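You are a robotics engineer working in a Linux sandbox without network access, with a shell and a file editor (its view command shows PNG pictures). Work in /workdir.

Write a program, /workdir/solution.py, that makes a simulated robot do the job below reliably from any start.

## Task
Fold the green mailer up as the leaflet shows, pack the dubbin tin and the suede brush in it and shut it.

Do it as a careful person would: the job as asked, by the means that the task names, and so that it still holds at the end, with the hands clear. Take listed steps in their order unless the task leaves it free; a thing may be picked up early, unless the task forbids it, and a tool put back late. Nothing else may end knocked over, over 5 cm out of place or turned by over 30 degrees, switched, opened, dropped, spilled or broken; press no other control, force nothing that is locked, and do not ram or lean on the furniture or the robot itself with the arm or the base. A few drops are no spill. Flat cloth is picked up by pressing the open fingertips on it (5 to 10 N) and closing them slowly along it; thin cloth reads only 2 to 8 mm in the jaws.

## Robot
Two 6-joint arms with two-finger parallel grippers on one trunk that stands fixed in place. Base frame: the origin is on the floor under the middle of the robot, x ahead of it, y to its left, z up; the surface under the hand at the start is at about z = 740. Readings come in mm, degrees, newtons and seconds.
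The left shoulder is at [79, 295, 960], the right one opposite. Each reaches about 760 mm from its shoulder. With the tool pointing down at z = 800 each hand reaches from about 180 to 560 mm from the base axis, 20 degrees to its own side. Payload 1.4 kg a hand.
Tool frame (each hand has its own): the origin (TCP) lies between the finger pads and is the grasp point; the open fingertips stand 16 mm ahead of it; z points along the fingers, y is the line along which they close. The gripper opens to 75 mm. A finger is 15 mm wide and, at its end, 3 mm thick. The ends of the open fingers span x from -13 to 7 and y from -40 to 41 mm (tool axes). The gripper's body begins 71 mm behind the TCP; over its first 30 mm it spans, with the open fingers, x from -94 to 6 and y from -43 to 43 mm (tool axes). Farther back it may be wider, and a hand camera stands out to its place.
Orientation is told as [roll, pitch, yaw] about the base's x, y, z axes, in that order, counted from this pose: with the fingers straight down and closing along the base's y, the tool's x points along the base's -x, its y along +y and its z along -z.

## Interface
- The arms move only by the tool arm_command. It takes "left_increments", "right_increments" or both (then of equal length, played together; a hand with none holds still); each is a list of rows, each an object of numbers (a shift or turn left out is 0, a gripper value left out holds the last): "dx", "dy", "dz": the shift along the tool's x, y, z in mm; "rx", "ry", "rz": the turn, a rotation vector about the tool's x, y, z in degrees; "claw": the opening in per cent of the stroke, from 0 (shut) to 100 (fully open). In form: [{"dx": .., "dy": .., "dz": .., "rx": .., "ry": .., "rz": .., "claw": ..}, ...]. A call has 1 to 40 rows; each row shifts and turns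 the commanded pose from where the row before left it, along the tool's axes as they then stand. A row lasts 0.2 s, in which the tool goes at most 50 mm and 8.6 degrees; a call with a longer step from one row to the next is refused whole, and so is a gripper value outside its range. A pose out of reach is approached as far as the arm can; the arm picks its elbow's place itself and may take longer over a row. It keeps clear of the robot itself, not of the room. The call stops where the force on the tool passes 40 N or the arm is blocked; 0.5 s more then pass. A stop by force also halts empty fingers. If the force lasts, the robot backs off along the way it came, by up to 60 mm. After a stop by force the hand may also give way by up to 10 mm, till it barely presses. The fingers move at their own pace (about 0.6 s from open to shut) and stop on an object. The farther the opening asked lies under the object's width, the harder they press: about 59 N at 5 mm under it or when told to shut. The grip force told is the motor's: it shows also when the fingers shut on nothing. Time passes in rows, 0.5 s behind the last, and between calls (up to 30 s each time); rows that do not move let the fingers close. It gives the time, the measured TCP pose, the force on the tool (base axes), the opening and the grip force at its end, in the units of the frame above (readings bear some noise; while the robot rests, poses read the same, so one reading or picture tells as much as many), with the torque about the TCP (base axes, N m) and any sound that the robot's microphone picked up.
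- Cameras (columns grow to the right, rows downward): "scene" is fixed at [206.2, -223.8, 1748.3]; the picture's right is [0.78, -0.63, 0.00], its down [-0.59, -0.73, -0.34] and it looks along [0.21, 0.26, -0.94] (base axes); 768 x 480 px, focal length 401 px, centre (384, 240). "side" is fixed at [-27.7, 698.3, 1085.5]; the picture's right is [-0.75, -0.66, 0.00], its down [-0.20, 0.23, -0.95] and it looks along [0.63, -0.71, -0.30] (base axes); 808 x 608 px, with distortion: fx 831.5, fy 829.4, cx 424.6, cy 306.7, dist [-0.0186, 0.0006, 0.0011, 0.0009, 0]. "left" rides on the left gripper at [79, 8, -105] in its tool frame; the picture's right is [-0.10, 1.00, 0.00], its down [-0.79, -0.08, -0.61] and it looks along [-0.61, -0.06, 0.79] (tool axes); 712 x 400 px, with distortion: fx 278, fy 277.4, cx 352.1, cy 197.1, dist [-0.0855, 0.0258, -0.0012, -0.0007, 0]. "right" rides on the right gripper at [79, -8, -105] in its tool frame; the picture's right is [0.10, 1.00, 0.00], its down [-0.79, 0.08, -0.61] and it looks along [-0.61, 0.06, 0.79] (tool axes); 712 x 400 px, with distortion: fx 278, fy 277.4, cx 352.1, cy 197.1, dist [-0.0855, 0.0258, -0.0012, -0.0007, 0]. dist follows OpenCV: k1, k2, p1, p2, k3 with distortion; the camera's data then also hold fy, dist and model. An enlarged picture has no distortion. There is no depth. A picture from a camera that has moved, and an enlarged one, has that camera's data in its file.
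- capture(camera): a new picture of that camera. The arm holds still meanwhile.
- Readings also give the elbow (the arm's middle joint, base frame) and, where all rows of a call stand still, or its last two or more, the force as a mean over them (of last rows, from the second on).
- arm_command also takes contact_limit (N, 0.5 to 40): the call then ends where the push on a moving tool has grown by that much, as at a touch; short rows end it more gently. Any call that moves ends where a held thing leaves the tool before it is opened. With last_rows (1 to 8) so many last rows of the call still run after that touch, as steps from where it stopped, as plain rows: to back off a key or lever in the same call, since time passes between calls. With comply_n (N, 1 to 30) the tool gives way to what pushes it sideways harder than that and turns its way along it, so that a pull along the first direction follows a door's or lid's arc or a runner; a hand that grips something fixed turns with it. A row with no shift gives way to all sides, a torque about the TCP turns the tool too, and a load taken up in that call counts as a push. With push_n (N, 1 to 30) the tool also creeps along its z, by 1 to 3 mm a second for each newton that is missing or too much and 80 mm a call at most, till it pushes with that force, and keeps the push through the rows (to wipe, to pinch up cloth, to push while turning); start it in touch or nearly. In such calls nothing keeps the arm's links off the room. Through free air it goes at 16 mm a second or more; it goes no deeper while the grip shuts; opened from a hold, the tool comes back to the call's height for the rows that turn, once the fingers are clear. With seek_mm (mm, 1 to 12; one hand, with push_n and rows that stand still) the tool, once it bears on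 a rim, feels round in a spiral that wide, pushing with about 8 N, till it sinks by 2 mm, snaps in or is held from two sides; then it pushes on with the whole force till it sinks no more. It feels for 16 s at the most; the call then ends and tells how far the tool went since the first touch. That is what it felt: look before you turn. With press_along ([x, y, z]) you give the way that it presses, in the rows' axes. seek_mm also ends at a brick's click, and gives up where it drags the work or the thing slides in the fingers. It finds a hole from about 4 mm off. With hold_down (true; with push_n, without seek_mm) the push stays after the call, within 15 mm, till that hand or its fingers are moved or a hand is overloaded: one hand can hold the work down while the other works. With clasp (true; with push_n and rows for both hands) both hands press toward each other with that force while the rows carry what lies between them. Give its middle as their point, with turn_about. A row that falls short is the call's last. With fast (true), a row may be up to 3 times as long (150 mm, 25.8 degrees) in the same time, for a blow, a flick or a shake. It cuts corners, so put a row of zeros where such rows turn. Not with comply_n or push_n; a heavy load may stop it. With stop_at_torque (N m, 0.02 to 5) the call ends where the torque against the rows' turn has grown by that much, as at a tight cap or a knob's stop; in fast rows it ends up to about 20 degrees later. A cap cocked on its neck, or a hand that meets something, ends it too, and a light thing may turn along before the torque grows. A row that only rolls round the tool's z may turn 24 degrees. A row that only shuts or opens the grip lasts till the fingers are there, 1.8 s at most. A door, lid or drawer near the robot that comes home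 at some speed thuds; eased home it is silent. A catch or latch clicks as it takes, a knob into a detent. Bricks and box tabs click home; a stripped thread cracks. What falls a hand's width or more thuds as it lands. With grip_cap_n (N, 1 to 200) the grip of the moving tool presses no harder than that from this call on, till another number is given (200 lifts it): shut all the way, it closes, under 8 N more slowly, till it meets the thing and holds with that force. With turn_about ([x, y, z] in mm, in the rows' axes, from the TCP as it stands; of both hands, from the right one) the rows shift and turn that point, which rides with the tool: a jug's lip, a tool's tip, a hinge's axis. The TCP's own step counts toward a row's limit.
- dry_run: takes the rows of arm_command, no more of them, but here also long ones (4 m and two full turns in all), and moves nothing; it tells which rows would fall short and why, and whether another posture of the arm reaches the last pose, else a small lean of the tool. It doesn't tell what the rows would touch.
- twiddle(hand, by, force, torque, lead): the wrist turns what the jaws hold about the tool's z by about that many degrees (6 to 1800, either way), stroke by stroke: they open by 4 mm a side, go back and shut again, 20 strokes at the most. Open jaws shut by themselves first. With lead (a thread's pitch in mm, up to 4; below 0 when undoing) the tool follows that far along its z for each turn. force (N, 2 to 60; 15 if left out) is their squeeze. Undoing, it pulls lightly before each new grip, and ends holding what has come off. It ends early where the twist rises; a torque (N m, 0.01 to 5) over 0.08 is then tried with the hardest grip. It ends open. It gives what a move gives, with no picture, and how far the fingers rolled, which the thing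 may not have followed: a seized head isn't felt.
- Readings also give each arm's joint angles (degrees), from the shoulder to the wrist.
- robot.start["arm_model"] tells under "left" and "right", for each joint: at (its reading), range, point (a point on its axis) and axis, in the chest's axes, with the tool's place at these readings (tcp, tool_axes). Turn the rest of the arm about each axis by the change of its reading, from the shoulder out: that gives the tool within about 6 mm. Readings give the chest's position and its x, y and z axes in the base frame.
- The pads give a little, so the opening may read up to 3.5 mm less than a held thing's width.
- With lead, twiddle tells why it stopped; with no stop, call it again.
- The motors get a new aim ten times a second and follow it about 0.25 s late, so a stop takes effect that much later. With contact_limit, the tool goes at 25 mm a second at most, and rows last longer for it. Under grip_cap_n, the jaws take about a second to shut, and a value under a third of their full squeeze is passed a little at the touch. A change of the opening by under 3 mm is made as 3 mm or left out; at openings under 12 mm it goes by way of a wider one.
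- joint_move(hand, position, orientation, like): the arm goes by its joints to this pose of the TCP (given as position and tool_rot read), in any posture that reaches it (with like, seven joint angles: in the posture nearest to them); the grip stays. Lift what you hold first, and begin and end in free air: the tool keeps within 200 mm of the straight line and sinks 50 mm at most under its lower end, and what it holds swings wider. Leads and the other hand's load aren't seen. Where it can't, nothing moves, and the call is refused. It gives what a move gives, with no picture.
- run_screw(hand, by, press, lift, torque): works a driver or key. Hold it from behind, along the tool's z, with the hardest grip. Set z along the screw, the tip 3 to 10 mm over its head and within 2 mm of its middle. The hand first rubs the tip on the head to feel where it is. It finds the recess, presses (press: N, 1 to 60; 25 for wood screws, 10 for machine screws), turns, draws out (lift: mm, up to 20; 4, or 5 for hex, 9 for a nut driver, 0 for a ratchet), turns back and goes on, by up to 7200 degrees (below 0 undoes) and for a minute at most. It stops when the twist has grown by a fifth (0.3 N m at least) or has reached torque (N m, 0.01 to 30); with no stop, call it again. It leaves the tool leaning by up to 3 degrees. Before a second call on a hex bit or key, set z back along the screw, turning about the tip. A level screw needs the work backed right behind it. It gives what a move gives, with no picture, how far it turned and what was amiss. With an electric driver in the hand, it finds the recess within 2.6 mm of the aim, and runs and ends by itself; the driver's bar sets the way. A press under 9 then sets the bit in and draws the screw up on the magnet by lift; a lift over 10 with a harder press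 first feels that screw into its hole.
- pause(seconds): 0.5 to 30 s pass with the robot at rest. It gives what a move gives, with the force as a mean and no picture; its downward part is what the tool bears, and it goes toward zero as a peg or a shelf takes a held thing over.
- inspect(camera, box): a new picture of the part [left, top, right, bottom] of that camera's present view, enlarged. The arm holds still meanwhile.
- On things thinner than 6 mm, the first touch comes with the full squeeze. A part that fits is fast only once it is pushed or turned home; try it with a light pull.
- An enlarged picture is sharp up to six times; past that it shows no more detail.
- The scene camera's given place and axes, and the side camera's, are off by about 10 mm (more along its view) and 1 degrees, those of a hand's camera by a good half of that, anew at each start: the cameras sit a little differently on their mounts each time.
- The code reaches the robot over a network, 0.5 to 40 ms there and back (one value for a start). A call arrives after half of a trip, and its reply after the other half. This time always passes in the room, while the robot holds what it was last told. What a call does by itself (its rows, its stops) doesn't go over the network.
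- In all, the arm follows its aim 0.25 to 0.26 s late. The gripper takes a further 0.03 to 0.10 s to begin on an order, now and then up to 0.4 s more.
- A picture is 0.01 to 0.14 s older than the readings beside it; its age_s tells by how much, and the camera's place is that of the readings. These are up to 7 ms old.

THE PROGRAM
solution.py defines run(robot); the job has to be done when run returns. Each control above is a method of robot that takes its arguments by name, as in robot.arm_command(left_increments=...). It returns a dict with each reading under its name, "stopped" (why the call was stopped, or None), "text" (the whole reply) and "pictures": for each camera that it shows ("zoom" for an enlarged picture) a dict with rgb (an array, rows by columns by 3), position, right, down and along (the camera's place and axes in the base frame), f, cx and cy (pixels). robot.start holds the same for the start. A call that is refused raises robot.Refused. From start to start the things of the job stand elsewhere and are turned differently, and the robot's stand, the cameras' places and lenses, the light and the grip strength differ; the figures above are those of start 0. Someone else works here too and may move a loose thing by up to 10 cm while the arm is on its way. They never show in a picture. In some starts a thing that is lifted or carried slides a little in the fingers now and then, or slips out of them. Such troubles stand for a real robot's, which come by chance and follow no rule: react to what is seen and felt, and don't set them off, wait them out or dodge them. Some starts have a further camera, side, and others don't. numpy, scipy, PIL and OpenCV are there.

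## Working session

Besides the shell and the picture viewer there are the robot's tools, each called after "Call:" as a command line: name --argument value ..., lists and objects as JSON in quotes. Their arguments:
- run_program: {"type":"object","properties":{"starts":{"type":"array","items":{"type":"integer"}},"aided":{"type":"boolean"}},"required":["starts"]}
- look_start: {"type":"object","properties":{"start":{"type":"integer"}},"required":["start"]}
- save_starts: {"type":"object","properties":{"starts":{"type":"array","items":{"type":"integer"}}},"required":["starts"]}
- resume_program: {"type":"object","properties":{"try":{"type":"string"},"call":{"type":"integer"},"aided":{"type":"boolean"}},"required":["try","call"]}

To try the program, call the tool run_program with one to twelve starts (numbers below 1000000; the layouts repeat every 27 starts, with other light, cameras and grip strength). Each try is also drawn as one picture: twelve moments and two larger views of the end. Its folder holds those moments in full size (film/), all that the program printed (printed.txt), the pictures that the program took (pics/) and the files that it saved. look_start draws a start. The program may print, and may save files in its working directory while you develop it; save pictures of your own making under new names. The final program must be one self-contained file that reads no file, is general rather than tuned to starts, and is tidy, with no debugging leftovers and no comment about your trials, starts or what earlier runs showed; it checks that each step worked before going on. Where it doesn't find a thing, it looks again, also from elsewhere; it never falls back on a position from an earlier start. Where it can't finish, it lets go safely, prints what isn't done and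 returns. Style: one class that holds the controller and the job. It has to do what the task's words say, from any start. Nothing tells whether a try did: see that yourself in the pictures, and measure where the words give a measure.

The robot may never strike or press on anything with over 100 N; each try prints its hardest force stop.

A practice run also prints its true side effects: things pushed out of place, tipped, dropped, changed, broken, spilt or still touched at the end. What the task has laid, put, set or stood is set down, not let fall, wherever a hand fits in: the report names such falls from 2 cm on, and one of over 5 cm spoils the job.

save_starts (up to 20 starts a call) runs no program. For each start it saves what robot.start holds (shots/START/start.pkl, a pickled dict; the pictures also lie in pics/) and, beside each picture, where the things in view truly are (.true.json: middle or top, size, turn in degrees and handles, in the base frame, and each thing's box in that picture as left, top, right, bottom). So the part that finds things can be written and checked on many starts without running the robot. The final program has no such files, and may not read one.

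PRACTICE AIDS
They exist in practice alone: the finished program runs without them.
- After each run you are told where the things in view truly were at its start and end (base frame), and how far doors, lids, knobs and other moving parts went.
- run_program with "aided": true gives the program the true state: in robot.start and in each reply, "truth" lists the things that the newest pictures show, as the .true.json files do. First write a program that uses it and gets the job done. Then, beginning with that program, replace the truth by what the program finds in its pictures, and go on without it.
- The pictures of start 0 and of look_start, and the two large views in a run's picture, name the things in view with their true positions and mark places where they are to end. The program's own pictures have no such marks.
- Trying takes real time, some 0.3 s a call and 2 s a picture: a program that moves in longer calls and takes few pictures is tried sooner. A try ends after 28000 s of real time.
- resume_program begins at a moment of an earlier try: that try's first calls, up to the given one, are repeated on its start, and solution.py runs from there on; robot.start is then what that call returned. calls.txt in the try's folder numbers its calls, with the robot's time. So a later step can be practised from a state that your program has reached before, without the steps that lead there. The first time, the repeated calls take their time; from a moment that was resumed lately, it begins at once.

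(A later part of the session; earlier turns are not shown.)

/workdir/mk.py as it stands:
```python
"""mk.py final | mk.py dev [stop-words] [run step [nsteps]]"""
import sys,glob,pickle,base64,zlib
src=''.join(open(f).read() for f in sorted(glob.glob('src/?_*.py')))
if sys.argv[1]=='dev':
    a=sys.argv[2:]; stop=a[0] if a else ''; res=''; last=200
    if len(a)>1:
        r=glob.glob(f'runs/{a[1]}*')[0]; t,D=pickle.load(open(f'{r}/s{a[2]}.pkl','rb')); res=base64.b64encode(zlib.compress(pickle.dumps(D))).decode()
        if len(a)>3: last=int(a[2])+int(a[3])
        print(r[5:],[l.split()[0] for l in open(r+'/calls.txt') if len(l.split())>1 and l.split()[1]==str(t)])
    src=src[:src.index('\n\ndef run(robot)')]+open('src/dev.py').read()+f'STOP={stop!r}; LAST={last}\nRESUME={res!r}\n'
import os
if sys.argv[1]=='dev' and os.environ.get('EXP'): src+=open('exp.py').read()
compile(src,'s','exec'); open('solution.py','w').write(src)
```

```bash
sleep 120; cd /workdir; cat e1.txt e2.txt; uptime
```

```text
start33 l37:1/21o,18/25o[-0 3] r43:14/15in,12/14in[0 1]
start37 l34:0/22o,0/14o[-1 3] r40:21/24in,14/14in[-1 3]
start41 l34:0/21o,20/27o[-1 3] r40:26/29in,14/14in[-1 5] r44:21/27in,12/14in[-0 3]
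start45 l27:1/21o,21/24o[0 9] r33:20/20in,12/14in[-0 1]
start47 l36:0/21o,0/14o[-0 3] r42:21/23in,13/14in[-1 4]
start51 l35:0/21o,23/25o[-0 2] r41:22/24in,14/14in[-0 5]
start53 l28:0/25o,0/14o[-1 3] r34:18/20in,14/14in[-1 1]
start56 l36:0/21o,0/14o[-1 3] r42:23/25in,14/14in[-2 2]
start57 l32:1/23o,0/14o[0 3] r38:18/24in,11/14in[-1 1]
start58 l25:0/22o,21/24o[-0 3] r31:21/24in,14/14in[-1 4]
start63 l32:1/23o,19/24o[-0 3] r38:20/22in,13/14in[-1 2]
start67 l26:0/21o,23/27o[-0 3] r35:18/23in,14/14in[-1 2]
start112 l27:0/22o,0/14o[0 2] r33:15/17in,13/14in[-0 1] r36:17/19in,7/13in[0 2]
start113 l39:0/22o,16/19o[0 3] l45:0/21o,0/14o[0 2] l49:23/26in,0/14o[1 2] l53:23/26in,0/14o[0 2]
start114 l37:0/22o,17/21o[-0 2] l44:1/21o,2/14o[0 2] r52:20/27in,13/14in[0 5]
start125 l35:0/21o,17/20o[0 2] l39:0/21o,1/14o[1 2] r47:16/17in,12/14in[-1 1] r51:16/18in,6/13in[-1 1]
start126 
start128 l42:0/22o,0/14o[-1 2] l49:0/23o,0/14o[1 1] l57:23/27in,0/14o[0 1] r61:0/21o,10/14in[-1 3]
start133 l36:0/23o,16/19o[0 2] l42:1/24o,12/14in[-0 1] r48:21/27in,13/14in[-1 1]
start134 l30:0/24o,17/20o[0 3] l36:1/26o,13/14o[1 2] r45:25/28in,13/14in[-0 2]
start135 l37:1/21o,0/14o[1 2] r49:0/21o,0/14o[-0 1] r53:0/21o,0/14o[0 2] r57:22/24in,0/14o[0 2]
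start41 l34:0/21o,0/14o[-0 3] l41:0/21o,13/14o[0 3]
start51 l38:0/22o,0/14o[-0 2] l45:1/21o,0/14o[1 0] l49:1/21o,0/14o[1 1] l53:19/21in,0/14o[1 1]
start67 l29:0/21o,18/21o[0 3] r35:19/23in,13/14in[-1 4]
 22:18:43 up 1 day,  9:56,  0 users,  load average: 0.22, 1.99, 2.14
```

```bash
cd /workdir && cp -r src src_113 && python3 mk.py dev '' && awk 'length>120' src/?_*.py | wc -l
```

```text
0
```

Call:
run_program --starts '[140,141,142,143,144,145,146,147,148,149,150,151]' --aided true

```text
start 140: the program ran to its end; ended at 1741 s after 973 calls; force stops 0; side effects: none; picture: runs/113_start140/film.png
truly, at the start (base frame, mm): green mailer middle [386.0, -54.0, 741.0], turned -80.0 degrees; dubbin tin middle [326.0, 242.0, 750.0], turned -58.0 degrees; green mailer inside top [390.0, -54.0, 743.0], turned -80.0 degrees; suede brush middle [597.0, -214.0, 752.0], turned 134.0 degrees; green mailer left inner wall middle [356.0, 111.0, 741.0], turned to 0.0 degrees (shut 90.0, open 0.0); green mailer right inner wall middle [416.0, -220.0, 741.0], turned to 0.0 degrees (shut 90.0, open 0.0); green mailer right wall top middle [411.0, -193.0, 741.0], turned to 0.0 degrees (shut 90.0, open 0.0); green mailer right front ear middle [330.0, -174.0, 741.0], turned to -0.0 degrees (shut 90.0, open 0.0); green mailer right outer wall middle [406.0, -165.0, 741.0], turned to -0.0 degrees (shut 90.0, open 0.0); green mailer left wall top middle [361.0, 84.0, 741.0], turned to 0.0 degrees (shut 90.0, open 0.0); green mailer left outer wall middle [366.0, 57.0, 741.0], turned to -0.0 degrees (shut 90.0, open 0.0); green mailer left back ear middle [442.0, 66.0, 741.0], turned to 0.0 degrees (shut 90.0, open 0.0); green mailer right back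 ear middle [481.0, -147.0, 741.0], turned to 0.0 degrees (shut 90.0, open 0.0); green mailer left front ear middle [291.0, 38.0, 741.0], turned to -0.0 degrees (shut 90.0, open 0.0); green mailer front wall middle [310.0, -68.0, 741.0], turned to 0.0 degrees (shut 90.0, open 0.0); green mailer left lid wing middle [522.0, 67.0, 741.0], turned to 0.0 degrees (shut 90.0, open 0.0)
truly, at the end (base frame, mm): green mailer middle [423.0, 3.0, 741.0], turned 3.0 degrees; dubbin tin middle [384.0, 0.0, 753.0], turned 76.0 degrees; green mailer inside top [422.0, 7.0, 743.0], turned 3.0 degrees; suede brush middle [451.0, 3.0, 755.0], turned -88.0 degrees; scrap tray middle [410.0, -465.0, 752.0], turned -90.0 degrees; boot stud middle [458.0, -600.0, 870.0], turned -90.0 degrees; worn stud middle [502.0, -600.0, 866.0], turned -90.0 degrees; green mailer back wall middle [420.0, 56.0, 766.0], turned to 91.1 degrees (shut 90.0, open 0.0); green mailer front wall middle [425.0, -51.0, 766.0], turned to 89.4 degrees (shut 90.0, open 0.0); green mailer left front ear middle [339.0, -31.0, 765.0], turned to 89.5 degrees (shut 90.0, open 0.0); green mailer left back ear middle [336.0, 29.0, 764.0], turned to 89.5 degrees (shut 90.0, open 0.0); green mailer tuck flap middle [425.0, -48.0, 765.0], turned to 88.0 degrees (shut 90.0, open 0.0); green mailer left wall top middle [338.0, -1.0, 791.0], turned to 82.4 degrees (shut 90.0, open 0.0); green mailer left lid wing middle [345.0, 0.0, 771.0], turned to 88.7 degrees (shut 90.0, open 0.0); green mailer left inner wall middle [341.0, -1.0, 767.0], turned to 96.7 degrees (shut 90.0, open 0.0); green mailer left outer wall middle [334.0, -1.0, 766.0], turned to 89.5 degrees (shut 90.0, open 0.0)
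truly, parts that move: green mailer left inner wall turns from 90 (shut) to 0 (open) degrees: 0 at the start, 0 to 107.5 on the way, 96.7 at the end; green mailer right inner wall turns from 90 (shut) to 0 (open) degrees: 0 at the start, 0 to 110.2 on the way, 98.8 at the end; green mailer right wall top turns from 90 (shut) to 0 (open) degrees: 0 at the start, 0 to 98.9 on the way, 80.2 at the end; green mailer right front ear turns from 90 (shut) to 0 (open) degrees: -0 at the start, -27.9 to 159.9 on the way, 89.5 at the end; green mailer right outer wall turns from 90 (shut) to 0 (open) degrees: -0 at the start, -0 to 90.6 on the way, 89.5 at the end; green mailer left wall top turns from 90 (shut) to 0 (open) degrees: 0 at the start, 0 to 99.4 on the way, 82.4 at the end; green mailer left outer wall turns from 90 (shut) to 0 (open) degrees: -0 at the start, -0.1 to 90.6 on the way, 89.5 at the end; green mailer left back ear turns from 90 (shut) to 0 (open) degrees: 0 at the start, -58.3 to 144.8 on the way, 89.5 at the end

start 141: the program ran to its end; ended at 1358 s after 753 calls; force stops 1, the hardest at 40 N; side effects: none; picture: runs/113_start141/film.png
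truly, at the start (base frame, mm): green mailer middle [378.0, -49.0, 741.0], turned -82.0 degrees; dubbin tin middle [581.0, 160.0, 750.0], turned 137.0 degrees; green mailer inside top [382.0, -48.0, 743.0], turned -82.0 degrees; suede brush middle [308.0, -274.0, 752.0], turned 98.0 degrees; green mailer right outer wall middle [394.0, -161.0, 741.0], turned to -0.0 degrees (shut 90.0, open 0.0); green mailer right front ear middle [317.0, -167.0, 741.0], turned to -0.0 degrees (shut 90.0, open 0.0); green mailer right wall top middle [398.0, -189.0, 741.0], turned to 0.0 degrees (shut 90.0, open 0.0); green mailer right inner wall middle [401.0, -216.0, 741.0], turned to 0.0 degrees (shut 90.0, open 0.0); green mailer right back ear middle [469.0, -145.0, 741.0], turned to 0.0 degrees (shut 90.0, open 0.0); green mailer front wall middle [301.0, -60.0, 741.0], turned to 0.0 degrees (shut 90.0, open 0.0); green mailer back wall middle [456.0, -38.0, 741.0], turned to -0.0 degrees (shut 90.0, open 0.0); green mailer right lid wing middle [546.0, -121.0, 741.0], turned to 0.0 degrees (shut 90.0, open 0.0); green mailer lid middle [531.0, -28.0, 741.0], turned to -0.0 degrees (shut 90.0, open 0.0); green mailer left front ear middle [287.0, 47.0, 741.0], turned to -0.0 degrees (shut 90.0, open 0.0); green mailer left outer wall middle [363.0, 63.0, 741.0], turned to -0.0 degrees (shut 90.0, open 0.0); green mailer left back ear middle [439.0, 69.0, 741.0], turned to 0.0 degrees (shut 90.0, open 0.0)
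truly, at the end (base frame, mm): green mailer middle [431.0, -4.0, 741.0], turned -1.0 degrees; dubbin tin middle [396.0, 3.0, 753.0], turned -125.0 degrees; green mailer inside top [431.0, 0.0, 743.0], turned -1.0 degrees; suede brush middle [451.0, -7.0, 755.0], turned 83.0 degrees; scrap tray middle [360.0, -465.0, 752.0], turned -90.0 degrees; boot stud middle [408.0, -600.0, 870.0], turned -90.0 degrees; worn stud middle [452.0, -600.0, 866.0], turned -90.0 degrees; green mailer tuck flap middle [432.0, 46.0, 915.0], turned to -2.2 degrees (shut 90.0, open 0.0); green mailer left lid wing middle [359.0, 31.0, 843.0], turned to 102.3 degrees (shut 90.0, open 0.0); green mailer lid middle [432.0, 47.0, 842.0], turned to 0.2 degrees (shut 90.0, open 0.0); green mailer front wall middle [431.0, -57.0, 766.0], turned to 89.5 degrees (shut 90.0, open 0.0); green mailer left front ear middle [346.0, -33.0, 765.0], turned to 89.5 degrees (shut 90.0, open 0.0); green mailer back wall middle [432.0, 49.0, 766.0], turned to 91.2 degrees (shut 90.0, open 0.0); green mailer left back ear middle [347.0, 27.0, 764.0], turned to 89.5 degrees (shut 90.0, open 0.0); green mailer left wall top middle [346.0, -3.0, 791.0], turned to 81.9 degrees (shut 90.0, open 0.0); green mailer right lid wing middle [505.0, 29.0, 843.0], turned to 102.2 degrees (shut 90.0, open 0.0)
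truly, parts that move: green mailer right outer wall turns from 90 (shut) to 0 (open) degrees: -0 at the start, -0 to 90.5 on the way, 89.5 at the end; green mailer right front ear turns from 90 (shut) to 0 (open) degrees: -0 at the start, -27.9 to 157.9 on the way, 89.5 at the end; green mailer right wall top turns from 90 (shut) to 0 (open) degrees: 0 at the start, 0 to 97.8 on the way, 80.4 at the end; green mailer right inner wall turns from 90 (shut) to 0 (open) degrees: 0 at the start, 0 to 110 on the way, 98.6 at the end; green mailer right back ear turns from 90 (shut) to 0 (open) degrees: 0 at the start, -58.5 to 139.9 on the way, 89.5 at the end; green mailer front wall turns from 90 (shut) to 0 (open) degrees: 0 at the start, 0 to 146.6 on the way, 89.5 at the end; green mailer back wall turns from 90 (shut) to 0 (open) degrees: -0 at the start, -0.4 to 154.4 on the way, 91.2 at the end; green mailer right lid wing turns from 90 (shut) to 0 (open) degrees: 0 at the start, -0.5 to 172 on the way, 102.2 at the end

start 142: the program ran to its end; ended at 1607 s after 927 calls; force stops 1, the hardest at 40 N; side effects: none; picture: runs/113_start142/film.png
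truly, at the start (base frame, mm): green mailer middle [534.0, 79.0, 741.0], turned 55.0 degrees; dubbin tin middle [557.0, 265.0, 750.0], turned 29.0 degrees; green mailer inside top [530.0, 82.0, 743.0], turned 55.0 degrees; suede brush middle [499.0, -259.0, 752.0], turned 17.0 degrees; green mailer left inner wall middle [437.0, -59.0, 741.0], turned to 0.0 degrees (shut 90.0, open 0.0); green mailer left wall top middle [453.0, -36.0, 741.0], turned to 0.0 degrees (shut 90.0, open 0.0); green mailer left back ear middle [409.0, 35.0, 741.0], turned to 0.0 degrees (shut 90.0, open 0.0); green mailer left outer wall middle [469.0, -13.0, 741.0], turned to -0.0 degrees (shut 90.0, open 0.0); green mailer left lid wing middle [352.0, 91.0, 741.0], turned to 0.0 degrees (shut 90.0, open 0.0); green mailer left front ear middle [535.0, -53.0, 741.0], turned to -0.0 degrees (shut 90.0, open 0.0); green mailer back wall middle [470.0, 124.0, 741.0], turned to -0.0 degrees (shut 90.0, open 0.0); green mailer lid middle [407.0, 168.0, 741.0], turned to -0.0 degrees (shut 90.0, open 0.0); green mailer tuck flap middle [348.0, 210.0, 741.0], turned to -0.0 degrees (shut 90.0, open 0.0); green mailer front wall middle [597.0, 35.0, 741.0], turned to 0.0 degrees (shut 90.0, open 0.0); green mailer right lid wing middle [460.0, 246.0, 741.0], turned to 0.0 degrees (shut 90.0, open 0.0); green mailer right back ear middle [533.0, 212.0, 741.0], turned to 0.0 degrees (shut 90.0, open 0.0)
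truly, at the end (base frame, mm): green mailer middle [435.0, -6.0, 741.0], turned -1.0 degrees; dubbin tin middle [398.0, 7.0, 753.0], turned 120.0 degrees; green mailer inside top [435.0, -2.0, 743.0], turned -1.0 degrees; suede brush middle [454.0, -7.0, 755.0], turned 88.0 degrees; scrap tray middle [460.0, -465.0, 752.0], turned -90.0 degrees; boot stud middle [508.0, -600.0, 870.0], turned -90.0 degrees; worn stud middle [552.0, -600.0, 866.0], turned -90.0 degrees; green mailer front wall middle [434.0, -60.0, 766.0], turned to 89.4 degrees (shut 90.0, open 0.0); green mailer tuck flap middle [434.0, -57.0, 765.0], turned to 87.9 degrees (shut 90.0, open 0.0); green mailer left front ear middle [349.0, -35.0, 765.0], turned to 89.5 degrees (shut 90.0, open 0.0); green mailer back wall middle [436.0, 47.0, 766.0], turned to 91.1 degrees (shut 90.0, open 0.0); green mailer left back ear middle [350.0, 25.0, 764.0], turned to 89.5 degrees (shut 90.0, open 0.0); green mailer left wall top middle [350.0, -5.0, 791.0], turned to 80.1 degrees (shut 90.0, open 0.0); green mailer left lid wing middle [362.0, -5.0, 771.0], turned to 102.5 degrees (shut 90.0, open 0.0); green mailer left inner wall middle [354.0, -5.0, 768.0], turned to 99.0 degrees (shut 90.0, open 0.0); green mailer left outer wall middle [347.0, -5.0, 766.0], turned to 89.5 degrees (shut 90.0, open 0.0)
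truly, parts that move: green mailer left inner wall turns from 90 (shut) to 0 (open) degrees: 0 at the start, 0 to 107 on the way, 99 at the end; green mailer left wall top turns from 90 (shut) to 0 (open) degrees: 0 at the start, 0 to 99.5 on the way, 80.1 at the end; green mailer left back ear turns from 90 (shut) to 0 (open) degrees: 0 at the start, -60.2 to 139.8 on the way, 89.5 at the end; green mailer left outer wall turns from 90 (shut) to 0 (open) degrees: -0 at the start, -0 to 90.6 on the way, 89.5 at the end; green mailer left lid wing turns from 90 (shut) to 0 (open) degrees: 0 at the start, 0 to 172 on the way, 102.5 at the end; green mailer left front ear turns from 90 (shut) to 0 (open) degrees: -0 at the start, -29.9 to 156.9 on the way, 89.5 at the end; green mailer back wall turns from 90 (shut) to 0 (open) degrees: -0 at the start, -0.5 to 155 on the way, 91.1 at the end; green mailer lid turns from 90 (shut) to 0 (open) degrees: -0 at the start, -41 to 91.5 on the way, 91.5 at the end

start 143: the program ran to its end; ended at 1481 s after 867 calls; force stops 0; side effects: none; picture: runs/113_start143/film.png
truly, at the start (base frame, mm): green mailer middle [512.0, 58.0, 741.0], turned 162.0 degrees; dubbin tin middle [473.0, 245.0, 750.0], turned -123.0 degrees; green mailer inside top [511.0, 54.0, 743.0], turned 162.0 degrees; suede brush middle [463.0, -315.0, 752.0], turned 24.0 degrees; green mailer right lid wing middle [375.0, -62.0, 741.0], turned to 0.0 degrees (shut 90.0, open 0.0); green mailer right back ear middle [386.0, 18.0, 741.0], turned to 0.0 degrees (shut 90.0, open 0.0); green mailer tuck flap middle [444.0, -159.0, 741.0], turned to -0.0 degrees (shut 90.0, open 0.0); green mailer lid middle [466.0,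 -89.0, 741.0], turned to -0.0 degrees (shut 90.0, open 0.0); green mailer right inner wall middle [352.0, 109.0, 741.0], turned to 0.0 degrees (shut 90.0, open 0.0); green mailer right wall top middle [378.0, 101.0, 741.0], turned to 0.0 degrees (shut 90.0, open 0.0); green mailer right outer wall middle [405.0, 92.0, 741.0], turned to -0.0 degrees (shut 90.0, open 0.0); green mailer back wall middle [489.0, -17.0, 741.0], turned to -0.0 degrees (shut 90.0, open 0.0); green mailer left lid wing middle [555.0, -119.0, 741.0], turned to 0.0 degrees (shut 90.0, open 0.0); green mailer right front ear middle [433.0, 164.0, 741.0], turned to -0.0 degrees (shut 90.0, open 0.0); green mailer left back ear middle [592.0, -48.0, 741.0], turned to 0.0 degrees (shut 90.0, open 0.0); green mailer front wall middle [536.0, 132.0, 741.0], turned to 0.0 degrees (shut 90.0, open 0.0)
truly, at the end (base frame, mm): green mailer middle [448.0, 9.0, 741.0], turned 5.0 degrees; dubbin tin middle [412.0, 6.0, 753.0], turned -17.0 degrees; green mailer inside top [447.0, 13.0, 743.0], turned 5.0 degrees; suede brush middle [478.0, 12.0, 755.0], turned 92.0 degrees; scrap tray middle [460.0, -515.0, 752.0], turned -90.0 degrees; boot stud middle [508.0, -650.0, 870.0], turned -90.0 degrees; worn stud middle [552.0, -650.0, 866.0], turned -90.0 degrees; green mailer back wall middle [444.0, 62.0, 766.0], turned to 91.1 degrees (shut 90.0, open 0.0); green mailer left front ear middle [365.0, -28.0, 765.0], turned to 89.5 degrees (shut 90.0, open 0.0); green mailer left back ear middle [361.0, 33.0, 764.0], turned to 89.5 degrees (shut 90.0, open 0.0); green mailer front wall middle [452.0, -44.0, 766.0], turned to 89.4 degrees (shut 90.0, open 0.0); green mailer tuck flap middle [452.0, -41.0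, 765.0], turned to 88.0 degrees (shut 90.0, open 0.0); green mailer left wall top middle [363.0, 3.0, 791.0], turned to 80.2 degrees (shut 90.0, open 0.0); green mailer left outer wall middle [360.0, 2.0, 766.0], turned to 89.5 degrees (shut 90.0, open 0.0); green mailer left inner wall middle [367.0, 3.0, 768.0], turned to 98.8 degrees (shut 90.0, open 0.0); green mailer left lid wing middle [375.0, 4.0, 771.0], turned to 101.9 degrees (shut 90.0, open 0.0)
truly, parts that move: green mailer right lid wing turns from 90 (shut) to 0 (open) degrees: 0 at the start, 0 to 172 on the way, 88.7 at the end; green mailer right back ear turns from 90 (shut) to 0 (open) degrees: 0 at the start, -52.1 to 142.7 on the way, 89.5 at the end; green mailer tuck flap turns from 90 (shut) to 0 (open) degrees: -0 at the start, -15.5 to 118.5 on the way, 88 at the end; green mailer lid turns from 90 (shut) to 0 (open) degrees: -0 at the start, -37.7 to 91.5 on the way, 91.5 at the end; green mailer right inner wall turns from 90 (shut) to 0 (open) degrees: 0 at the start, 0 to 110.2 on the way, 98.4 at the end; green mailer right wall top turns from 90 (shut) to 0 (open) degrees: 0 at the start, 0 to 98.8 on the way, 80.7 at the end; green mailer right outer wall turns from 90 (shut) to 0 (open) degrees: -0 at the start, -0 to 90.6 on the way, 89.5 at the end; green mailer back wall turns from 90 (shut) to 0 (open) degrees: -0 at the start, -0.8 to 152.6 on the way, 91.1 at the end

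start 144: the program ran to its end; ended at 980 s after 519 calls; force stops 0; side effects: none; picture: runs/113_start144/film.png
truly, at the start (base frame, mm): green mailer middle [351.0, 6.0, 741.0], turned -82.0 degrees; dubbin tin middle [469.0, 288.0, 750.0], turned 106.0 degrees; green mailer inside top [355.0, 6.0, 743.0], turned -82.0 degrees; suede brush middle [564.0, -205.0, 752.0], turned 164.0 degrees; boot stud middle [458.0, -600.0, 870.0], turned -90.0 degrees; worn stud middle [502.0, -600.0, 866.0], turned -90.0 degrees; scrap tray middle [410.0, -465.0, 752.0], turned -90.0 degrees; green mailer left outer wall middle [335.0, 118.0, 741.0], turned to -0.0 degrees (shut 90.0, open 0.0); green mailer left wall top middle [331.0, 145.0, 741.0], turned to 0.0 degrees (shut 90.0, open 0.0); green mailer left front ear middle [260.0, 102.0, 741.0], turned to -0.0 degrees (shut 90.0, open 0.0); green mailer left inner wall middle [327.0, 172.0, 741.0], turned to 0.0 degrees (shut 90.0, open 0.0); green mailer left back ear middle [412.0, 124.0, 741.0], turned to 0.0 degrees (shut 90.0, open 0.0); green mailer front wall middle [274.0, -5.0, 741.0], turned to 0.0 degrees (shut 90.0, open 0.0); green mailer back wall middle [429.0, 17.0, 741.0], turned to -0.0 degrees (shut 90.0, open 0.0); green mailer left lid wing middle [492.0, 121.0, 741.0], turned to 0.0 degrees (shut 90.0, open 0.0); green mailer lid middle [504.0, 28.0, 741.0], turned to -0.0 degrees (shut 90.0, open 0.0)
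truly, at the end (base frame, mm): green mailer middle [454.0, -22.0, 741.0], turned -86.0 degrees; dubbin tin middle [575.0, 343.0, 750.0], turned 108.0 degrees; green mailer inside top [458.0, -22.0, 743.0], turned -86.0 degrees; suede brush middle [610.0, -247.0, 752.0], turned -177.0 degrees; scrap tray middle [410.0, -465.0, 752.0], turned -90.0 degrees; boot stud middle [458.0, -600.0, 870.0], turned -90.0 degrees; worn stud middle [502.0, -600.0, 866.0], turned -90.0 degrees; green mailer right inner wall middle [465.0, -190.0, 742.0], turned to 0.0 degrees (shut 90.0, open 0.0); green mailer right wall top middle [464.0, -163.0, 742.0], turned to 0.0 degrees (shut 90.0, open 0.0); green mailer right front ear middle [423.0, -108.0, 770.0], turned to 94.2 degrees (shut 90.0, open 0.0); green mailer left inner wall middle [443.0, 145.0, 742.0], turned to -0.0 degrees (shut 90.0, open 0.0); green mailer right outer wall middle [462.0, -135.0, 742.0], turned to 0.3 degrees (shut 90.0, open 0.0); green mailer left wall top middle [444.0, 118.0, 742.0], turned to -0.0 degrees (shut 90.0, open 0.0); green mailer right lid wing middle [542.0, -111.0, 839.0], turned to -0.8 degrees (shut 90.0, open 0.0); green mailer right back ear middle [494.0, -109.0, 768.0], turned to 78.6 degrees (shut 90.0, open 0.0); green mailer left front ear middle [412.0, 60.0, 770.0], turned to 88.6 degrees (shut 90.0, open 0.0)
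truly, parts that move: green mailer left outer wall turns from 90 (shut) to 0 (open) degrees: -0 at the start, -0 to 2.9 on the way, 0.1 at the end; green mailer left wall top turns from 90 (shut) to 0 (open) degrees: 0 at the start, 0 to 0 on the way, -0 at the end; green mailer left front ear turns from 90 (shut) to 0 (open) degrees: -0 at the start, -28.4 to 151.2 on the way, 88.6 at the end; green mailer left inner wall turns from 90 (shut) to 0 (open) degrees: 0 at the start, 0 to 0 on the way, -0 at the end; green mailer left back ear turns from 90 (shut) to 0 (open) degrees: 0 at the start, -63.2 to 0 on the way, -35.2 at the end; green mailer front wall turns from 90 (shut) to 0 (open) degrees: 0 at the start, 0 to 146.8 on the way, 75.9 at the end; green mailer back wall turns from 90 (shut) to 0 (open) degrees: -0 at the start, -0.4 to 155.8 on the way, 81.6 at the end; green mailer left lid wing turns from 90 (shut) to 0 (open) degrees: 0 at the start, 0 to 0 on the way, 0 at the end

start 145: the program ran to its end; ended at 1392 s after 793 calls; force stops 0; side effects: none; picture: runs/113_start145/film.png
truly, at the start (base frame, mm): green mailer middle [419.0, 41.0, 741.0], turned -50.0 degrees; dubbin tin middle [478.0, 305.0, 750.0], turned -70.0 degrees; green mailer inside top [422.0, 44.0, 743.0], turned -50.0 degrees; suede brush middle [341.0, -263.0, 752.0], turned -125.0 degrees; green mailer front wall middle [360.0, -9.0, 741.0], turned to 0.0 degrees (shut 90.0, open 0.0); green mailer right front ear middle [431.0, -91.0, 741.0], turned to -0.0 degrees (shut 90.0, open 0.0); green mailer left front ear middle [291.0, 74.0, 741.0], turned to -0.0 degrees (shut 90.0, open 0.0); green mailer right outer wall middle [492.0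, -45.0, 741.0], turned to -0.0 degrees (shut 90.0, open 0.0); green mailer right wall top middle [510.0, -66.0, 741.0], turned to 0.0 degrees (shut 90.0, open 0.0); green mailer right inner wall middle [528.0, -87.0, 741.0], turned to 0.0 degrees (shut 90.0, open 0.0); green mailer left outer wall middle [346.0, 127.0, 741.0], turned to -0.0 degrees (shut 90.0, open 0.0); green mailer back wall middle [479.0, 92.0, 741.0], turned to -0.0 degrees (shut 90.0, open 0.0); green mailer right back ear middle [547.0, 9.0, 741.0], turned to 0.0 degrees (shut 90.0, open 0.0); green mailer left wall top middle [328.0, 149.0, 741.0], turned to 0.0 degrees (shut 90.0, open 0.0); green mailer left inner wall middle [310.0, 169.0, 741.0], turned to 0.0 degrees (shut 90.0, open 0.0); green mailer left back ear middle [408.0, 173.0, 741.0], turned to 0.0 degrees (shut 90.0, open 0.0)
truly, at the end (base frame, mm): green mailer middle [437.0, 0.0, 741.0], turned 0.0 degrees; dubbin tin middle [402.0, 12.0, 753.0], turned 18.0 degrees; green mailer inside top [437.0, 4.0, 743.0], turned 0.0 degrees; suede brush middle [465.0, 4.0, 755.0], turned -90.0 degrees; scrap tray middle [410.0, -465.0, 752.0], turned -90.0 degrees; boot stud middle [458.0, -600.0, 870.0], turned -90.0 degrees; worn stud middle [502.0, -600.0, 866.0], turned -90.0 degrees; green mailer front wall middle [437.0, -54.0, 766.0], turned to 89.4 degrees (shut 90.0, open 0.0); green mailer tuck flap middle [437.0, -51.0, 765.0], turned to 87.9 degrees (shut 90.0, open 0.0); green mailer left front ear middle [352.0, -31.0, 765.0], turned to 89.5 degrees (shut 90.0, open 0.0); green mailer back wall middle [437.0, 53.0, 766.0], turned to 91.1 degrees (shut 90.0, open 0.0); green mailer left back ear middle [352.0, 30.0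, 764.0], turned to 89.5 degrees (shut 90.0, open 0.0); green mailer left wall top middle [352.0, 0.0, 791.0], turned to 79.9 degrees (shut 90.0, open 0.0); green mailer left lid wing middle [364.0, 0.0, 771.0], turned to 102.1 degrees (shut 90.0, open 0.0); green mailer left inner wall middle [356.0, 0.0, 768.0], turned to 99.2 degrees (shut 90.0, open 0.0); green mailer left outer wall middle [349.0, 0.0, 766.0], turned to 89.5 degrees (shut 90.0, open 0.0)
truly, parts that move: green mailer front wall turns from 90 (shut) to 0 (open) degrees: 0 at the start, 0 to 145.2 on the way, 89.4 at the end; green mailer right front ear turns from 90 (shut) to 0 (open) degrees: -0 at the start, -25.3 to 156.4 on the way, 89.5 at the end; green mailer left front ear turns from 90 (shut) to 0 (open) degrees: -0 at the start, -25.3 to 153.5 on the way, 89.5 at the end; green mailer right outer wall turns from 90 (shut) to 0 (open) degrees: -0 at the start, -0 to 90.6 on the way, 89.5 at the end; green mailer right wall top turns from 90 (shut) to 0 (open) degrees: 0 at the start, 0 to 99.1 on the way, 80.2 at the end; green mailer right inner wall turns from 90 (shut) to 0 (open) degrees: 0 at the start, 0 to 110.2 on the way, 98.9 at the end; green mailer left outer wall turns from 90 (shut) to 0 (open) degrees: -0 at the start, -0 to 90.5 on the way, 89.5 at the end; green mailer back wall turns from 90 (shut) to 0 (open) degrees: -0 at the start, -0.3 to 153.6 on the way, 91.1 at the end

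start 146: the program ran to its end; ended at 1476 s after 838 calls; force stops 1, the hardest at 40 N; side effects: none; picture: runs/113_start146/film.png
truly, at the start (base frame, mm): green mailer middle [534.0, 54.0, 741.0], turned 115.0 degrees; dubbin tin middle [502.0, 359.0, 750.0], turned 91.0 degrees; green mailer inside top [530.0, 52.0, 743.0], turned 115.0 degrees; suede brush middle [398.0, -181.0, 752.0], turned -105.0 degrees; boot stud middle [508.0, -550.0, 870.0], turned -90.0 degrees; scrap tray middle [460.0, -415.0, 752.0], turned -90.0 degrees; worn stud middle [552.0, -550.0, 866.0], turned -90.0 degrees
truly, at the end (base frame, mm): green mailer middle [441.0, -8.0, 741.0], turned 2.0 degrees; dubbin tin middle [407.0, -11.0, 753.0], turned 162.0 degrees; green mailer inside top [441.0, -4.0, 743.0], turned 2.0 degrees; suede brush middle [470.0, -4.0, 755.0], turned -90.0 degrees; boot stud middle [508.0, -550.0, 870.0], turned -90.0 degrees; scrap tray middle [460.0, -415.0, 752.0], turned -90.0 degrees; worn stud middle [552.0, -550.0, 866.0], turned -90.0 degrees; green mailer left front ear middle [357.0, -41.0, 765.0], turned to 89.5 degrees (shut 90.0, open 0.0); green mailer front wall middle [443.0, -61.0, 766.0], turned to 89.4 degrees (shut 90.0, open 0.0); green mailer tuck flap middle [443.0, -58.0, 765.0], turned to 87.9 degrees (shut 90.0, open 0.0); green mailer back wall middle [439.0, 45.0, 766.0], turned to 91.1 degrees (shut 90.0, open 0.0); green mailer left back ear middle [355.0, 19.0, 764.0], turned to 89.5 degrees (shut 90.0, open 0.0); green mailer left wall top middle [356.0, -11.0, 791.0], turned to 80.4 degrees (shut 90.0, open 0.0); green mailer left outer wall middle [352.0, -11.0, 766.0], turned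 to 89.5 degrees (shut 90.0, open 0.0); green mailer left lid wing middle [368.0, -10.0, 771.0], turned to 102.1 degrees (shut 90.0, open 0.0); green mailer left inner wall middle [359.0, -10.0, 768.0], turned to 98.6 degrees (shut 90.0, open 0.0)
truly, parts that move: green mailer left lid wing turns from 90 (shut) to 0 (open) degrees: 0 at the start, -0.4 to 172 on the way, 102.1 at the end; green mailer tuck flap turns from 90 (shut) to 0 (open) degrees: -0 at the start, -15.6 to 118.5 on the way, 87.9 at the end; green mailer right inner wall turns from 90 (shut) to 0 (open) degrees: 0 at the start, 0 to 110.5 on the way, 98.3 at the end; green mailer right wall top turns from 90 (shut) to 0 (open) degrees: 0 at the start, 0 to 99.2 on the way, 80.7 at the end; green mailer right back ear turns from 90 (shut) to 0 (open) degrees: 0 at the start, -53.9 to 149.9 on the way, 89.5 at the end; green mailer right outer wall turns from 90 (shut) to 0 (open) degrees: -0 at the start, -0 to 90.6 on the way, 89.5 at the end; green mailer right lid wing turns from 90 (shut) to 0 (open) degrees: 0 at the start, 0 to 172 on the way, 88.7 at the end; green mailer right front ear turns from 90 (shut) to 0 (open) degrees: -0 at the start, -29 to 157.8 on the way, 89.5 at the end

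start 147: the program ran to its end; ended at 1436 s after 825 calls; force stops 1, the hardest at 40 N; side effects: none; picture: runs/113_start147/film.png
truly, at the start (base frame, mm): green mailer middle [414.0, -31.0, 741.0], turned -26.0 degrees; dubbin tin middle [442.0, 298.0, 750.0], turned -42.0 degrees; green mailer inside top [416.0, -27.0, 743.0], turned -26.0 degrees; suede brush middle [374.0, -230.0, 752.0], turned 81.0 degrees; boot stud middle [458.0, -550.0, 870.0], turned -90.0 degrees; worn stud middle [502.0, -550.0, 866.0], turned -90.0 degrees; green mailer left back ear middle [351.0, 85.0, 741.0], turned to 0.0 degrees (shut 90.0, open 0.0); green mailer left inner wall middle [263.0, 42.0, 741.0], turned to 0.0 degrees (shut 90.0, open 0.0); green mailer left wall top middle [288.0, 30.0, 741.0], turned to 0.0 degrees (shut 90.0, open 0.0); green mailer left lid wing middle [397.0, 150.0, 741.0], turned to 0.0 degrees (shut 90.0, open 0.0); green mailer left outer wall middle [313.0, 18.0, 741.0], turned to -0.0 degrees (shut 90.0, open 0.0); scrap tray middle [410.0, -415.0, 752.0], turned -90.0 degrees; green mailer back wall middle [449.0, 39.0, 741.0], turned to -0.0 degrees (shut 90.0, open 0.0); green mailer left front ear middle [284.0, -53.0, 741.0], turned to -0.0 degrees (shut 90.0, open 0.0); green mailer lid middle [482.0, 108.0, 741.0], turned to -0.0 degrees (shut 90.0, open 0.0); green mailer tuck flap middle [514.0, 173.0, 741.0], turned to -0.0 degrees (shut 90.0, open 0.0)
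truly, at the end (base frame, mm): green mailer middle [434.0, -3.0, 741.0], turned 8.0 degrees; dubbin tin middle [404.0, 1.0, 753.0], turned 55.0 degrees; green mailer inside top [433.0, 1.0, 743.0], turned 8.0 degrees; suede brush middle [462.0, 4.0, 755.0], turned 96.0 degrees; boot stud middle [458.0, -550.0, 870.0], turned -90.0 degrees; scrap tray middle [410.0, -415.0, 752.0], turned -90.0 degrees; worn stud middle [502.0, -550.0, 866.0], turned -90.0 degrees; green mailer left front ear middle [354.0, -45.0, 765.0], turned to 89.5 degrees (shut 90.0, open 0.0); green mailer front wall middle [441.0, -56.0, 766.0], turned to 89.4 degrees (shut 90.0, open 0.0); green mailer tuck flap middle [441.0, -53.0, 765.0], turned to 88.0 degrees (shut 90.0, open 0.0); green mailer back wall middle [426.0, 50.0, 766.0], turned to 91.1 degrees (shut 90.0, open 0.0); green mailer left wall top middle [349.0, -15.0, 791.0], turned to 79.7 degrees (shut 90.0, open 0.0); green mailer left outer wall middle [346.0, -15.0, 766.0], turned to 89.5 degrees (shut 90.0, open 0.0); green mailer left inner wall middle [353.0, -14.0, 768.0], turned to 99.4 degrees (shut 90.0, open 0.0); green mailer left lid wing middle [361.0, -13.0, 771.0], turned to 102.4 degrees (shut 90.0, open 0.0); green mailer left back ear middle [345.0, 15.0, 764.0], turned to 89.5 degrees (shut 90.0, open 0.0)
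truly, parts that move: green mailer left back ear turns from 90 (shut) to 0 (open) degrees: 0 at the start, -56.5 to 135.5 on the way, 89.5 at the end; green mailer left inner wall turns from 90 (shut) to 0 (open) degrees: 0 at the start, 0 to 110.7 on the way, 99.4 at the end; green mailer left wall top turns from 90 (shut) to 0 (open) degrees: 0 at the start, 0 to 99.1 on the way, 79.7 at the end; green mailer left lid wing turns from 90 (shut) to 0 (open) degrees: 0 at the start, 0 to 172 on the way, 102.4 at the end; green mailer left outer wall turns from 90 (shut) to 0 (open) degrees: -0 at the start, -0 to 90.6 on the way, 89.5 at the end; green mailer back wall turns from 90 (shut) to 0 (open) degrees: -0 at the start, -0.5 to 153.8 on the way, 91.1 at the end; green mailer left front ear turns from 90 (shut) to 0 (open) degrees: -0 at the start, -25 to 157.4 on the way, 89.5 at the end; green mailer lid turns from 90 (shut) to 0 (open) degrees: -0 at the start, -36.7 to 91.5 on the way, 91.5 at the end

start 148: the program ran to its end; ended at 1370 s after 797 calls; force stops 1, the hardest at 40 N; side effects: none; picture: runs/113_start148/film.png
truly, at the start (base frame, mm): green mailer middle [435.0, 10.0, 741.0], turned -22.0 degrees; dubbin tin middle [471.0, 350.0, 750.0], turned 112.0 degrees; green mailer inside top [436.0, 14.0, 743.0], turned -22.0 degrees; suede brush middle [552.0, -140.0, 752.0], turned 55.0 degrees; boot stud middle [508.0, -500.0, 870.0], turned -90.0 degrees; green mailer left lid wing middle [406.0, 190.0, 741.0], turned to 0.0 degrees (shut 90.0, open 0.0); green mailer left back ear middle [364.0, 122.0, 741.0], turned to 0.0 degrees (shut 90.0, open 0.0); green mailer left inner wall middle [279.0,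 74.0, 741.0], turned to -0.0 degrees (shut 90.0, open 0.0); worn stud middle [552.0, -500.0, 866.0], turned -90.0 degrees; green mailer left wall top middle [304.0, 63.0, 741.0], turned to -0.0 degrees (shut 90.0, open 0.0); scrap tray middle [460.0, -365.0, 752.0], turned -90.0 degrees; green mailer left outer wall middle [330.0, 53.0, 741.0], turned to -0.0 degrees (shut 90.0, open 0.0); green mailer lid middle [493.0, 153.0, 741.0], turned to -0.0 degrees (shut 90.0, open 0.0); green mailer tuck flap middle [521.0, 220.0, 741.0], turned to -0.0 degrees (shut 90.0, open 0.0); green mailer back wall middle [464.0, 83.0, 741.0], turned to -0.0 degrees (shut 90.0, open 0.0); green mailer left front ear middle [306.0, -20.0, 741.0], turned to -0.0 degrees (shut 90.0, open 0.0)
truly, at the end (base frame, mm): green mailer middle [460.0, -3.0, 741.0], turned 2.0 degrees; dubbin tin middle [422.0, 8.0, 753.0], turned -158.0 degrees; green mailer inside top [460.0, 1.0, 743.0], turned 2.0 degrees; suede brush middle [490.0, 2.0, 755.0], turned 92.0 degrees; boot stud middle [508.0, -500.0, 870.0], turned -90.0 degrees; scrap tray middle [460.0, -365.0, 752.0], turned -90.0 degrees; worn stud middle [552.0, -500.0, 866.0], turned -90.0 degrees; green mailer left front ear middle [376.0, -37.0, 765.0], turned to 89.5 degrees (shut 90.0, open 0.0); green mailer front wall middle [462.0, -56.0, 766.0], turned to 89.5 degrees (shut 90.0, open 0.0); green mailer back wall middle [458.0, 50.0, 766.0], turned to 91.1 degrees (shut 90.0, open 0.0); green mailer tuck flap middle [462.0, -53.0, 765.0], turned to 87.9 degrees (shut 90.0, open 0.0); green mailer left back ear middle [374.0, 24.0, 764.0], turned to 89.5 degrees (shut 90.0, open 0.0); green mailer left wall top middle [375.0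, -6.0, 791.0], turned to 80.7 degrees (shut 90.0, open 0.0); green mailer left outer wall middle [372.0, -6.0, 766.0], turned to 89.5 degrees (shut 90.0, open 0.0); green mailer left inner wall middle [379.0, -6.0, 768.0], turned to 98.4 degrees (shut 90.0, open 0.0); green mailer left lid wing middle [387.0, -5.0, 771.0], turned to 102.3 degrees (shut 90.0, open 0.0)
truly, parts that move: green mailer left lid wing turns from 90 (shut) to 0 (open) degrees: 0 at the start, 0 to 172 on the way, 102.3 at the end; green mailer left back ear turns from 90 (shut) to 0 (open) degrees: 0 at the start, -50.9 to 145.6 on the way, 89.5 at the end; green mailer left inner wall turns from 90 (shut) to 0 (open) degrees: -0 at the start, -0 to 106.4 on the way, 98.4 at the end; green mailer left wall top turns from 90 (shut) to 0 (open) degrees: -0 at the start, -0 to 99.4 on the way, 80.7 at the end; green mailer left outer wall turns from 90 (shut) to 0 (open) degrees: -0 at the start, -0 to 90.6 on the way, 89.5 at the end; green mailer lid turns from 90 (shut) to 0 (open) degrees: -0 at the start, -36.1 to 91.5 on the way, 91.5 at the end; green mailer tuck flap turns from 90 (shut) to 0 (open) degrees: -0 at the start, -14 to 115.5 on the way, 87.9 at the end; green mailer back wall turns from 90 (shut) to 0 (open) degrees: -0 at the start, -0.7 to 152.2 on the way, 91.1 at the end

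start 149: the program ran to its end; ended at 1631 s after 909 calls; force stops 0; side effects: none; picture: runs/113_start149/film.png
truly, at the start (base frame, mm): green mailer middle [458.0, -176.0, 741.0], turned 146.0 degrees; dubbin tin middle [502.0, 88.0, 750.0], turned -32.0 degrees; green mailer inside top [455.0, -180.0, 743.0], turned 146.0 degrees; suede brush middle [588.0, -410.0, 752.0], turned -96.0 degrees; green mailer tuck flap middle [331.0, -365.0, 741.0], turned to -0.0 degrees (shut 90.0, open 0.0); scrap tray middle [460.0, -565.0, 752.0], turned -90.0 degrees; green mailer lid middle [371.0, -305.0, 741.0], turned to -0.0 degrees (shut 90.0, open 0.0); boot stud middle [508.0, -700.0, 870.0], turned -90.0 degrees; green mailer right lid wing middle [292.0, -253.0, 741.0], turned to 0.0 degrees (shut 90.0, open 0.0); green mailer left lid wing middle [449.0, -358.0, 741.0], turned to 0.0 degrees (shut 90.0, open 0.0); worn stud middle [552.0, -700.0, 866.0], turned -90.0 degrees; green mailer back wall middle [414.0, -241.0, 741.0], turned to -0.0 degrees (shut 90.0, open 0.0); green mailer right back ear middle [325.0, -180.0, 741.0], turned to 0.0 degrees (shut 90.0, open 0.0)
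truly, at the end (base frame, mm): green mailer middle [442.0, -5.0, 741.0], turned 1.0 degrees; dubbin tin middle [415.0, 0.0, 753.0], turned 87.0 degrees; green mailer inside top [442.0, -1.0, 743.0], turned 1.0 degrees; suede brush middle [469.0, -6.0, 755.0], turned 91.0 degrees; scrap tray middle [460.0, -565.0, 752.0], turned -90.0 degrees; boot stud middle [508.0, -700.0, 870.0], turned -90.0 degrees; worn stud middle [552.0, -700.0, 866.0], turned -90.0 degrees; green mailer left front ear middle [358.0, -38.0, 765.0], turned to 89.5 degrees (shut 90.0, open 0.0); green mailer front wall middle [444.0, -59.0, 766.0], turned to 89.4 degrees (shut 90.0, open 0.0); green mailer tuck flap middle [444.0, -56.0, 765.0], turned to 88.0 degrees (shut 90.0, open 0.0); green mailer back wall middle [441.0, 48.0, 766.0], turned to 91.1 degrees (shut 90.0, open 0.0); green mailer left back ear middle [357.0, 23.0, 764.0], turned to 89.5 degrees (shut 90.0, open 0.0); green mailer left wall top middle [357.0, -7.0, 791.0], turned to 79.9 degrees (shut 90.0, open 0.0); green mailer left outer wall middle [354.0, -7.0, 766.0], turned to 89.5 degrees (shut 90.0, open 0.0); green mailer left lid wing middle [369.0, -7.0, 771.0], turned to 102.1 degrees (shut 90.0, open 0.0); green mailer left inner wall middle [361.0, -7.0, 768.0], turned to 99.1 degrees (shut 90.0, open 0.0)
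truly, parts that move: green mailer tuck flap turns from 90 (shut) to 0 (open) degrees: -0 at the start, -16.4 to 118.4 on the way, 88 at the end; green mailer lid turns from 90 (shut) to 0 (open) degrees: -0 at the start, -35.8 to 91.5 on the way, 91.5 at the end; green mailer right lid wing turns from 90 (shut) to 0 (open) degrees: 0 at the start, 0 to 172 on the way, 102.1 at the end; green mailer left lid wing turns from 90 (shut) to 0 (open) degrees: 0 at the start, -1.4 to 172 on the way, 102.1 at the end; green mailer back wall turns from 90 (shut) to 0 (open) degrees: -0 at the start, -0.6 to 150.9 on the way, 91.1 at the end; green mailer right back ear turns from 90 (shut) to 0 (open) degrees: 0 at the start, -46 to 140.9 on the way, 89.5 at the end; green mailer left back ear turns from 90 (shut) to 0 (open) degrees: 0 at the start, -46 to 146.5 on the way, 89.5 at the end; green mailer left outer wall turns from 90 (shut) to 0 (open) degrees: -0 at the start, -0 to 90.6 on the way, 89.5 at the end

start 150: the program ran to its end; ended at 1004 s after 507 calls; force stops 0; side effects: none; picture: runs/113_start150/film.png
truly, at the start (base frame, mm): green mailer middle [433.0, -43.0, 741.0], turned -120.0 degrees; dubbin tin middle [546.0, 235.0, 750.0], turned -28.0 degrees; green mailer inside top [436.0, -45.0, 743.0], turned -120.0 degrees; suede brush middle [588.0, -262.0, 752.0], turned 76.0 degrees; boot stud middle [508.0, -600.0, 870.0], turned -90.0 degrees; scrap tray middle [460.0, -465.0, 752.0], turned -90.0 degrees; worn stud middle [552.0, -600.0, 866.0], turned -90.0 degrees; green mailer right inner wall middle [349.0, -189.0, 741.0], turned to 0.0 degrees (shut 90.0, open 0.0); green mailer right wall top middle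 [363.0, -165.0, 741.0], turned to 0.0 degrees (shut 90.0, open 0.0); green mailer right outer wall middle [377.0, -141.0, 741.0], turned to -0.0 degrees (shut 90.0, open 0.0); green mailer right back ear middle [446.0, -175.0, 741.0], turned to 0.0 degrees (shut 90.0, open 0.0); green mailer right front ear middle [313.0, -98.0, 741.0], turned to -0.0 degrees (shut 90.0, open 0.0); green mailer right lid wing middle [521.0, -202.0, 741.0], turned to 0.0 degrees (shut 90.0, open 0.0)
truly, at the end (base frame, mm): green mailer middle [470.0, -28.0, 741.0], turned -89.0 degrees; dubbin tin middle [546.0, 235.0, 750.0], turned -28.0 degrees; green mailer inside top [474.0, -28.0, 743.0], turned -89.0 degrees; suede brush middle [620.0, -319.0, 752.0], turned 0.0 degrees; scrap tray middle [460.0, -465.0, 752.0], turned -90.0 degrees; boot stud middle [508.0, -600.0, 870.0], turned -90.0 degrees; worn stud middle [552.0, -600.0, 866.0], turned -90.0 degrees; green mailer right inner wall middle [473.0, -196.0, 742.0], turned to 0.0 degrees (shut 90.0, open 0.0); green mailer right wall top middle [472.0, -169.0, 742.0], turned to -0.0 degrees (shut 90.0, open 0.0); green mailer right front ear middle [431.0, -112.0, 771.0], turned to 94.2 degrees (shut 90.0, open 0.0); green mailer right outer wall middle [472.0, -141.0, 742.0], turned to 0.2 degrees (shut 90.0, open 0.0); green mailer left inner wall middle [467.0, 140.0, 742.0], turned to -0.0 degrees (shut 90.0, open 0.0); green mailer right lid wing middle [551.0, -121.0, 840.0], turned to 0.0 degrees (shut 90.0, open 0.0); green mailer right back ear middle [506.0, -116.0, 768.0], turned to 81.1 degrees (shut 90.0, open 0.0); green mailer left wall top middle [467.0, 113.0, 742.0], turned to -0.0 degrees (shut 90.0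, open 0.0); green mailer left front ear middle [428.0, 52.0, 771.0], turned to 99.0 degrees (shut 90.0, open 0.0)
truly, parts that move: green mailer right inner wall turns from 90 (shut) to 0 (open) degrees: 0 at the start, 0 to 0 on the way, 0 at the end; green mailer right wall top turns from 90 (shut) to 0 (open) degrees: 0 at the start, 0 to 0 on the way, -0 at the end; green mailer right outer wall turns from 90 (shut) to 0 (open) degrees: -0 at the start, -0 to 2 on the way, 0.2 at the end; green mailer right back ear turns from 90 (shut) to 0 (open) degrees: 0 at the start, -58.9 to 139.1 on the way, 81.1 at the end; green mailer right front ear turns from 90 (shut) to 0 (open) degrees: -0 at the start, -25.7 to 160.9 on the way, 94.2 at the end; green mailer right lid wing turns from 90 (shut) to 0 (open) degrees: 0 at the start, 0 to 0 on the way, 0 at the end; green mailer back wall turns from 90 (shut) to 0 (open) degrees: -0 at the start, -0.5 to 154.6 on the way, 81.2 at the end; green mailer lid turns from 90 (shut) to 0 (open) degrees: -0 at the start, -37.8 to 48.2 on the way, -11.2 at the end

start 151: the program ran to its end; ended at 1556 s after 889 calls; force stops 0; side effects: none; picture: runs/113_start151/film.png
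truly, at the start (base frame, mm): green mailer middle [426.0, -37.0, 741.0], turned -123.0 degrees; dubbin tin middle [502.0, 208.0, 750.0], turned 141.0 degrees; green mailer inside top [430.0, -39.0, 743.0], turned -123.0 degrees; suede brush middle [398.0, -275.0, 752.0], turned -14.0 degrees; boot stud middle [458.0, -600.0, 870.0], turned -90.0 degrees; worn stud middle [502.0, -600.0, 866.0], turned -90.0 degrees; green mailer front wall middle [361.0, 6.0, 741.0], turned to 0.0 degrees (shut 90.0, open 0.0); green mailer left front ear middle [421.0, 96.0, 741.0], turned to -0.0 degrees (shut 90.0, open 0.0); scrap tray middle [410.0, -465.0, 752.0], turned -90.0 degrees; green mailer left outer wall middle [488.0, 58.0, 741.0], turned to -0.0 degrees (shut 90.0, open 0.0); green mailer right front ear middle [303.0, -86.0, 741.0], turned to -0.0 degrees (shut 90.0, open 0.0); green mailer left wall top middle [503.0, 82.0, 741.0], turned to 0.0 degrees (shut 90.0, open 0.0); green mailer left inner wall middle [518.0, 105.0, 741.0], turned to 0.0 degrees (shut 90.0, open 0.0); green mailer right outer wall middle [365.0, -131.0, 741.0], turned to -0.0 degrees (shut 90.0, open 0.0); green mailer back wall middle [492.0, -79.0, 741.0], turned to -0.0 degrees (shut 90.0, open 0.0); green mailer left back ear middle [549.0, 12.0, 741.0], turned to 0.0 degrees (shut 90.0, open 0.0)
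truly, at the end (base frame, mm): green mailer middle [441.0, 0.0, 741.0], turned 4.0 degrees; dubbin tin middle [412.0, 8.0, 753.0], turned -110.0 degrees; green mailer inside top [441.0, 4.0, 743.0], turned 4.0 degrees; suede brush middle [470.0, 2.0, 755.0], turned 90.0 degrees; scrap tray middle [410.0, -465.0, 752.0], turned -90.0 degrees; boot stud middle [458.0, -600.0, 870.0], turned -90.0 degrees; worn stud middle [502.0, -600.0, 866.0], turned -90.0 degrees; green mailer back wall middle [437.0, 53.0, 766.0], turned to 91.1 degrees (shut 90.0, open 0.0); green mailer left front ear middle [358.0, -36.0, 765.0], turned to 89.5 degrees (shut 90.0, open 0.0); green mailer left back ear middle [354.0, 24.0, 764.0], turned to 89.5 degrees (shut 90.0, open 0.0); green mailer front wall middle [445.0, -53.0, 766.0], turned to 89.4 degrees (shut 90.0, open 0.0); green mailer tuck flap middle [445.0, -50.0, 765.0], turned to 87.9 degrees (shut 90.0, open 0.0); green mailer left wall top middle [356.0, -6.0, 791.0], turned to 80.4 degrees (shut 90.0, open 0.0)
truly, parts that move: green mailer front wall turns from 90 (shut) to 0 (open) degrees: 0 at the start, 0 to 147.8 on the way, 89.4 at the end; green mailer left front ear turns from 90 (shut) to 0 (open) degrees: -0 at the start, -32.9 to 160.5 on the way, 89.5 at the end; green mailer left outer wall turns from 90 (shut) to 0 (open) degrees: -0 at the start, -0 to 90.6 on the way, 89.5 at the end; green mailer right front ear turns from 90 (shut) to 0 (open) degrees: -0 at the start, -32.9 to 158.6 on the way, 89.4 at the end; green mailer left wall top turns from 90 (shut) to 0 (open) degrees: 0 at the start, 0 to 98.4 on the way, 80.4 at the end; green mailer left inner wall turns from 90 (shut) to 0 (open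) degrees: 0 at the start, 0 to 106.8 on the way, 98.6 at the end; green mailer right outer wall turns from 90 (shut) to 0 (open) degrees: -0 at the start, -0 to 90.6 on the way, 89.5 at the end; green mailer back wall turns from 90 (shut) to 0 (open) degrees: -0 at the start, -0.2 to 156.1 on the way, 91.1 at the end
```

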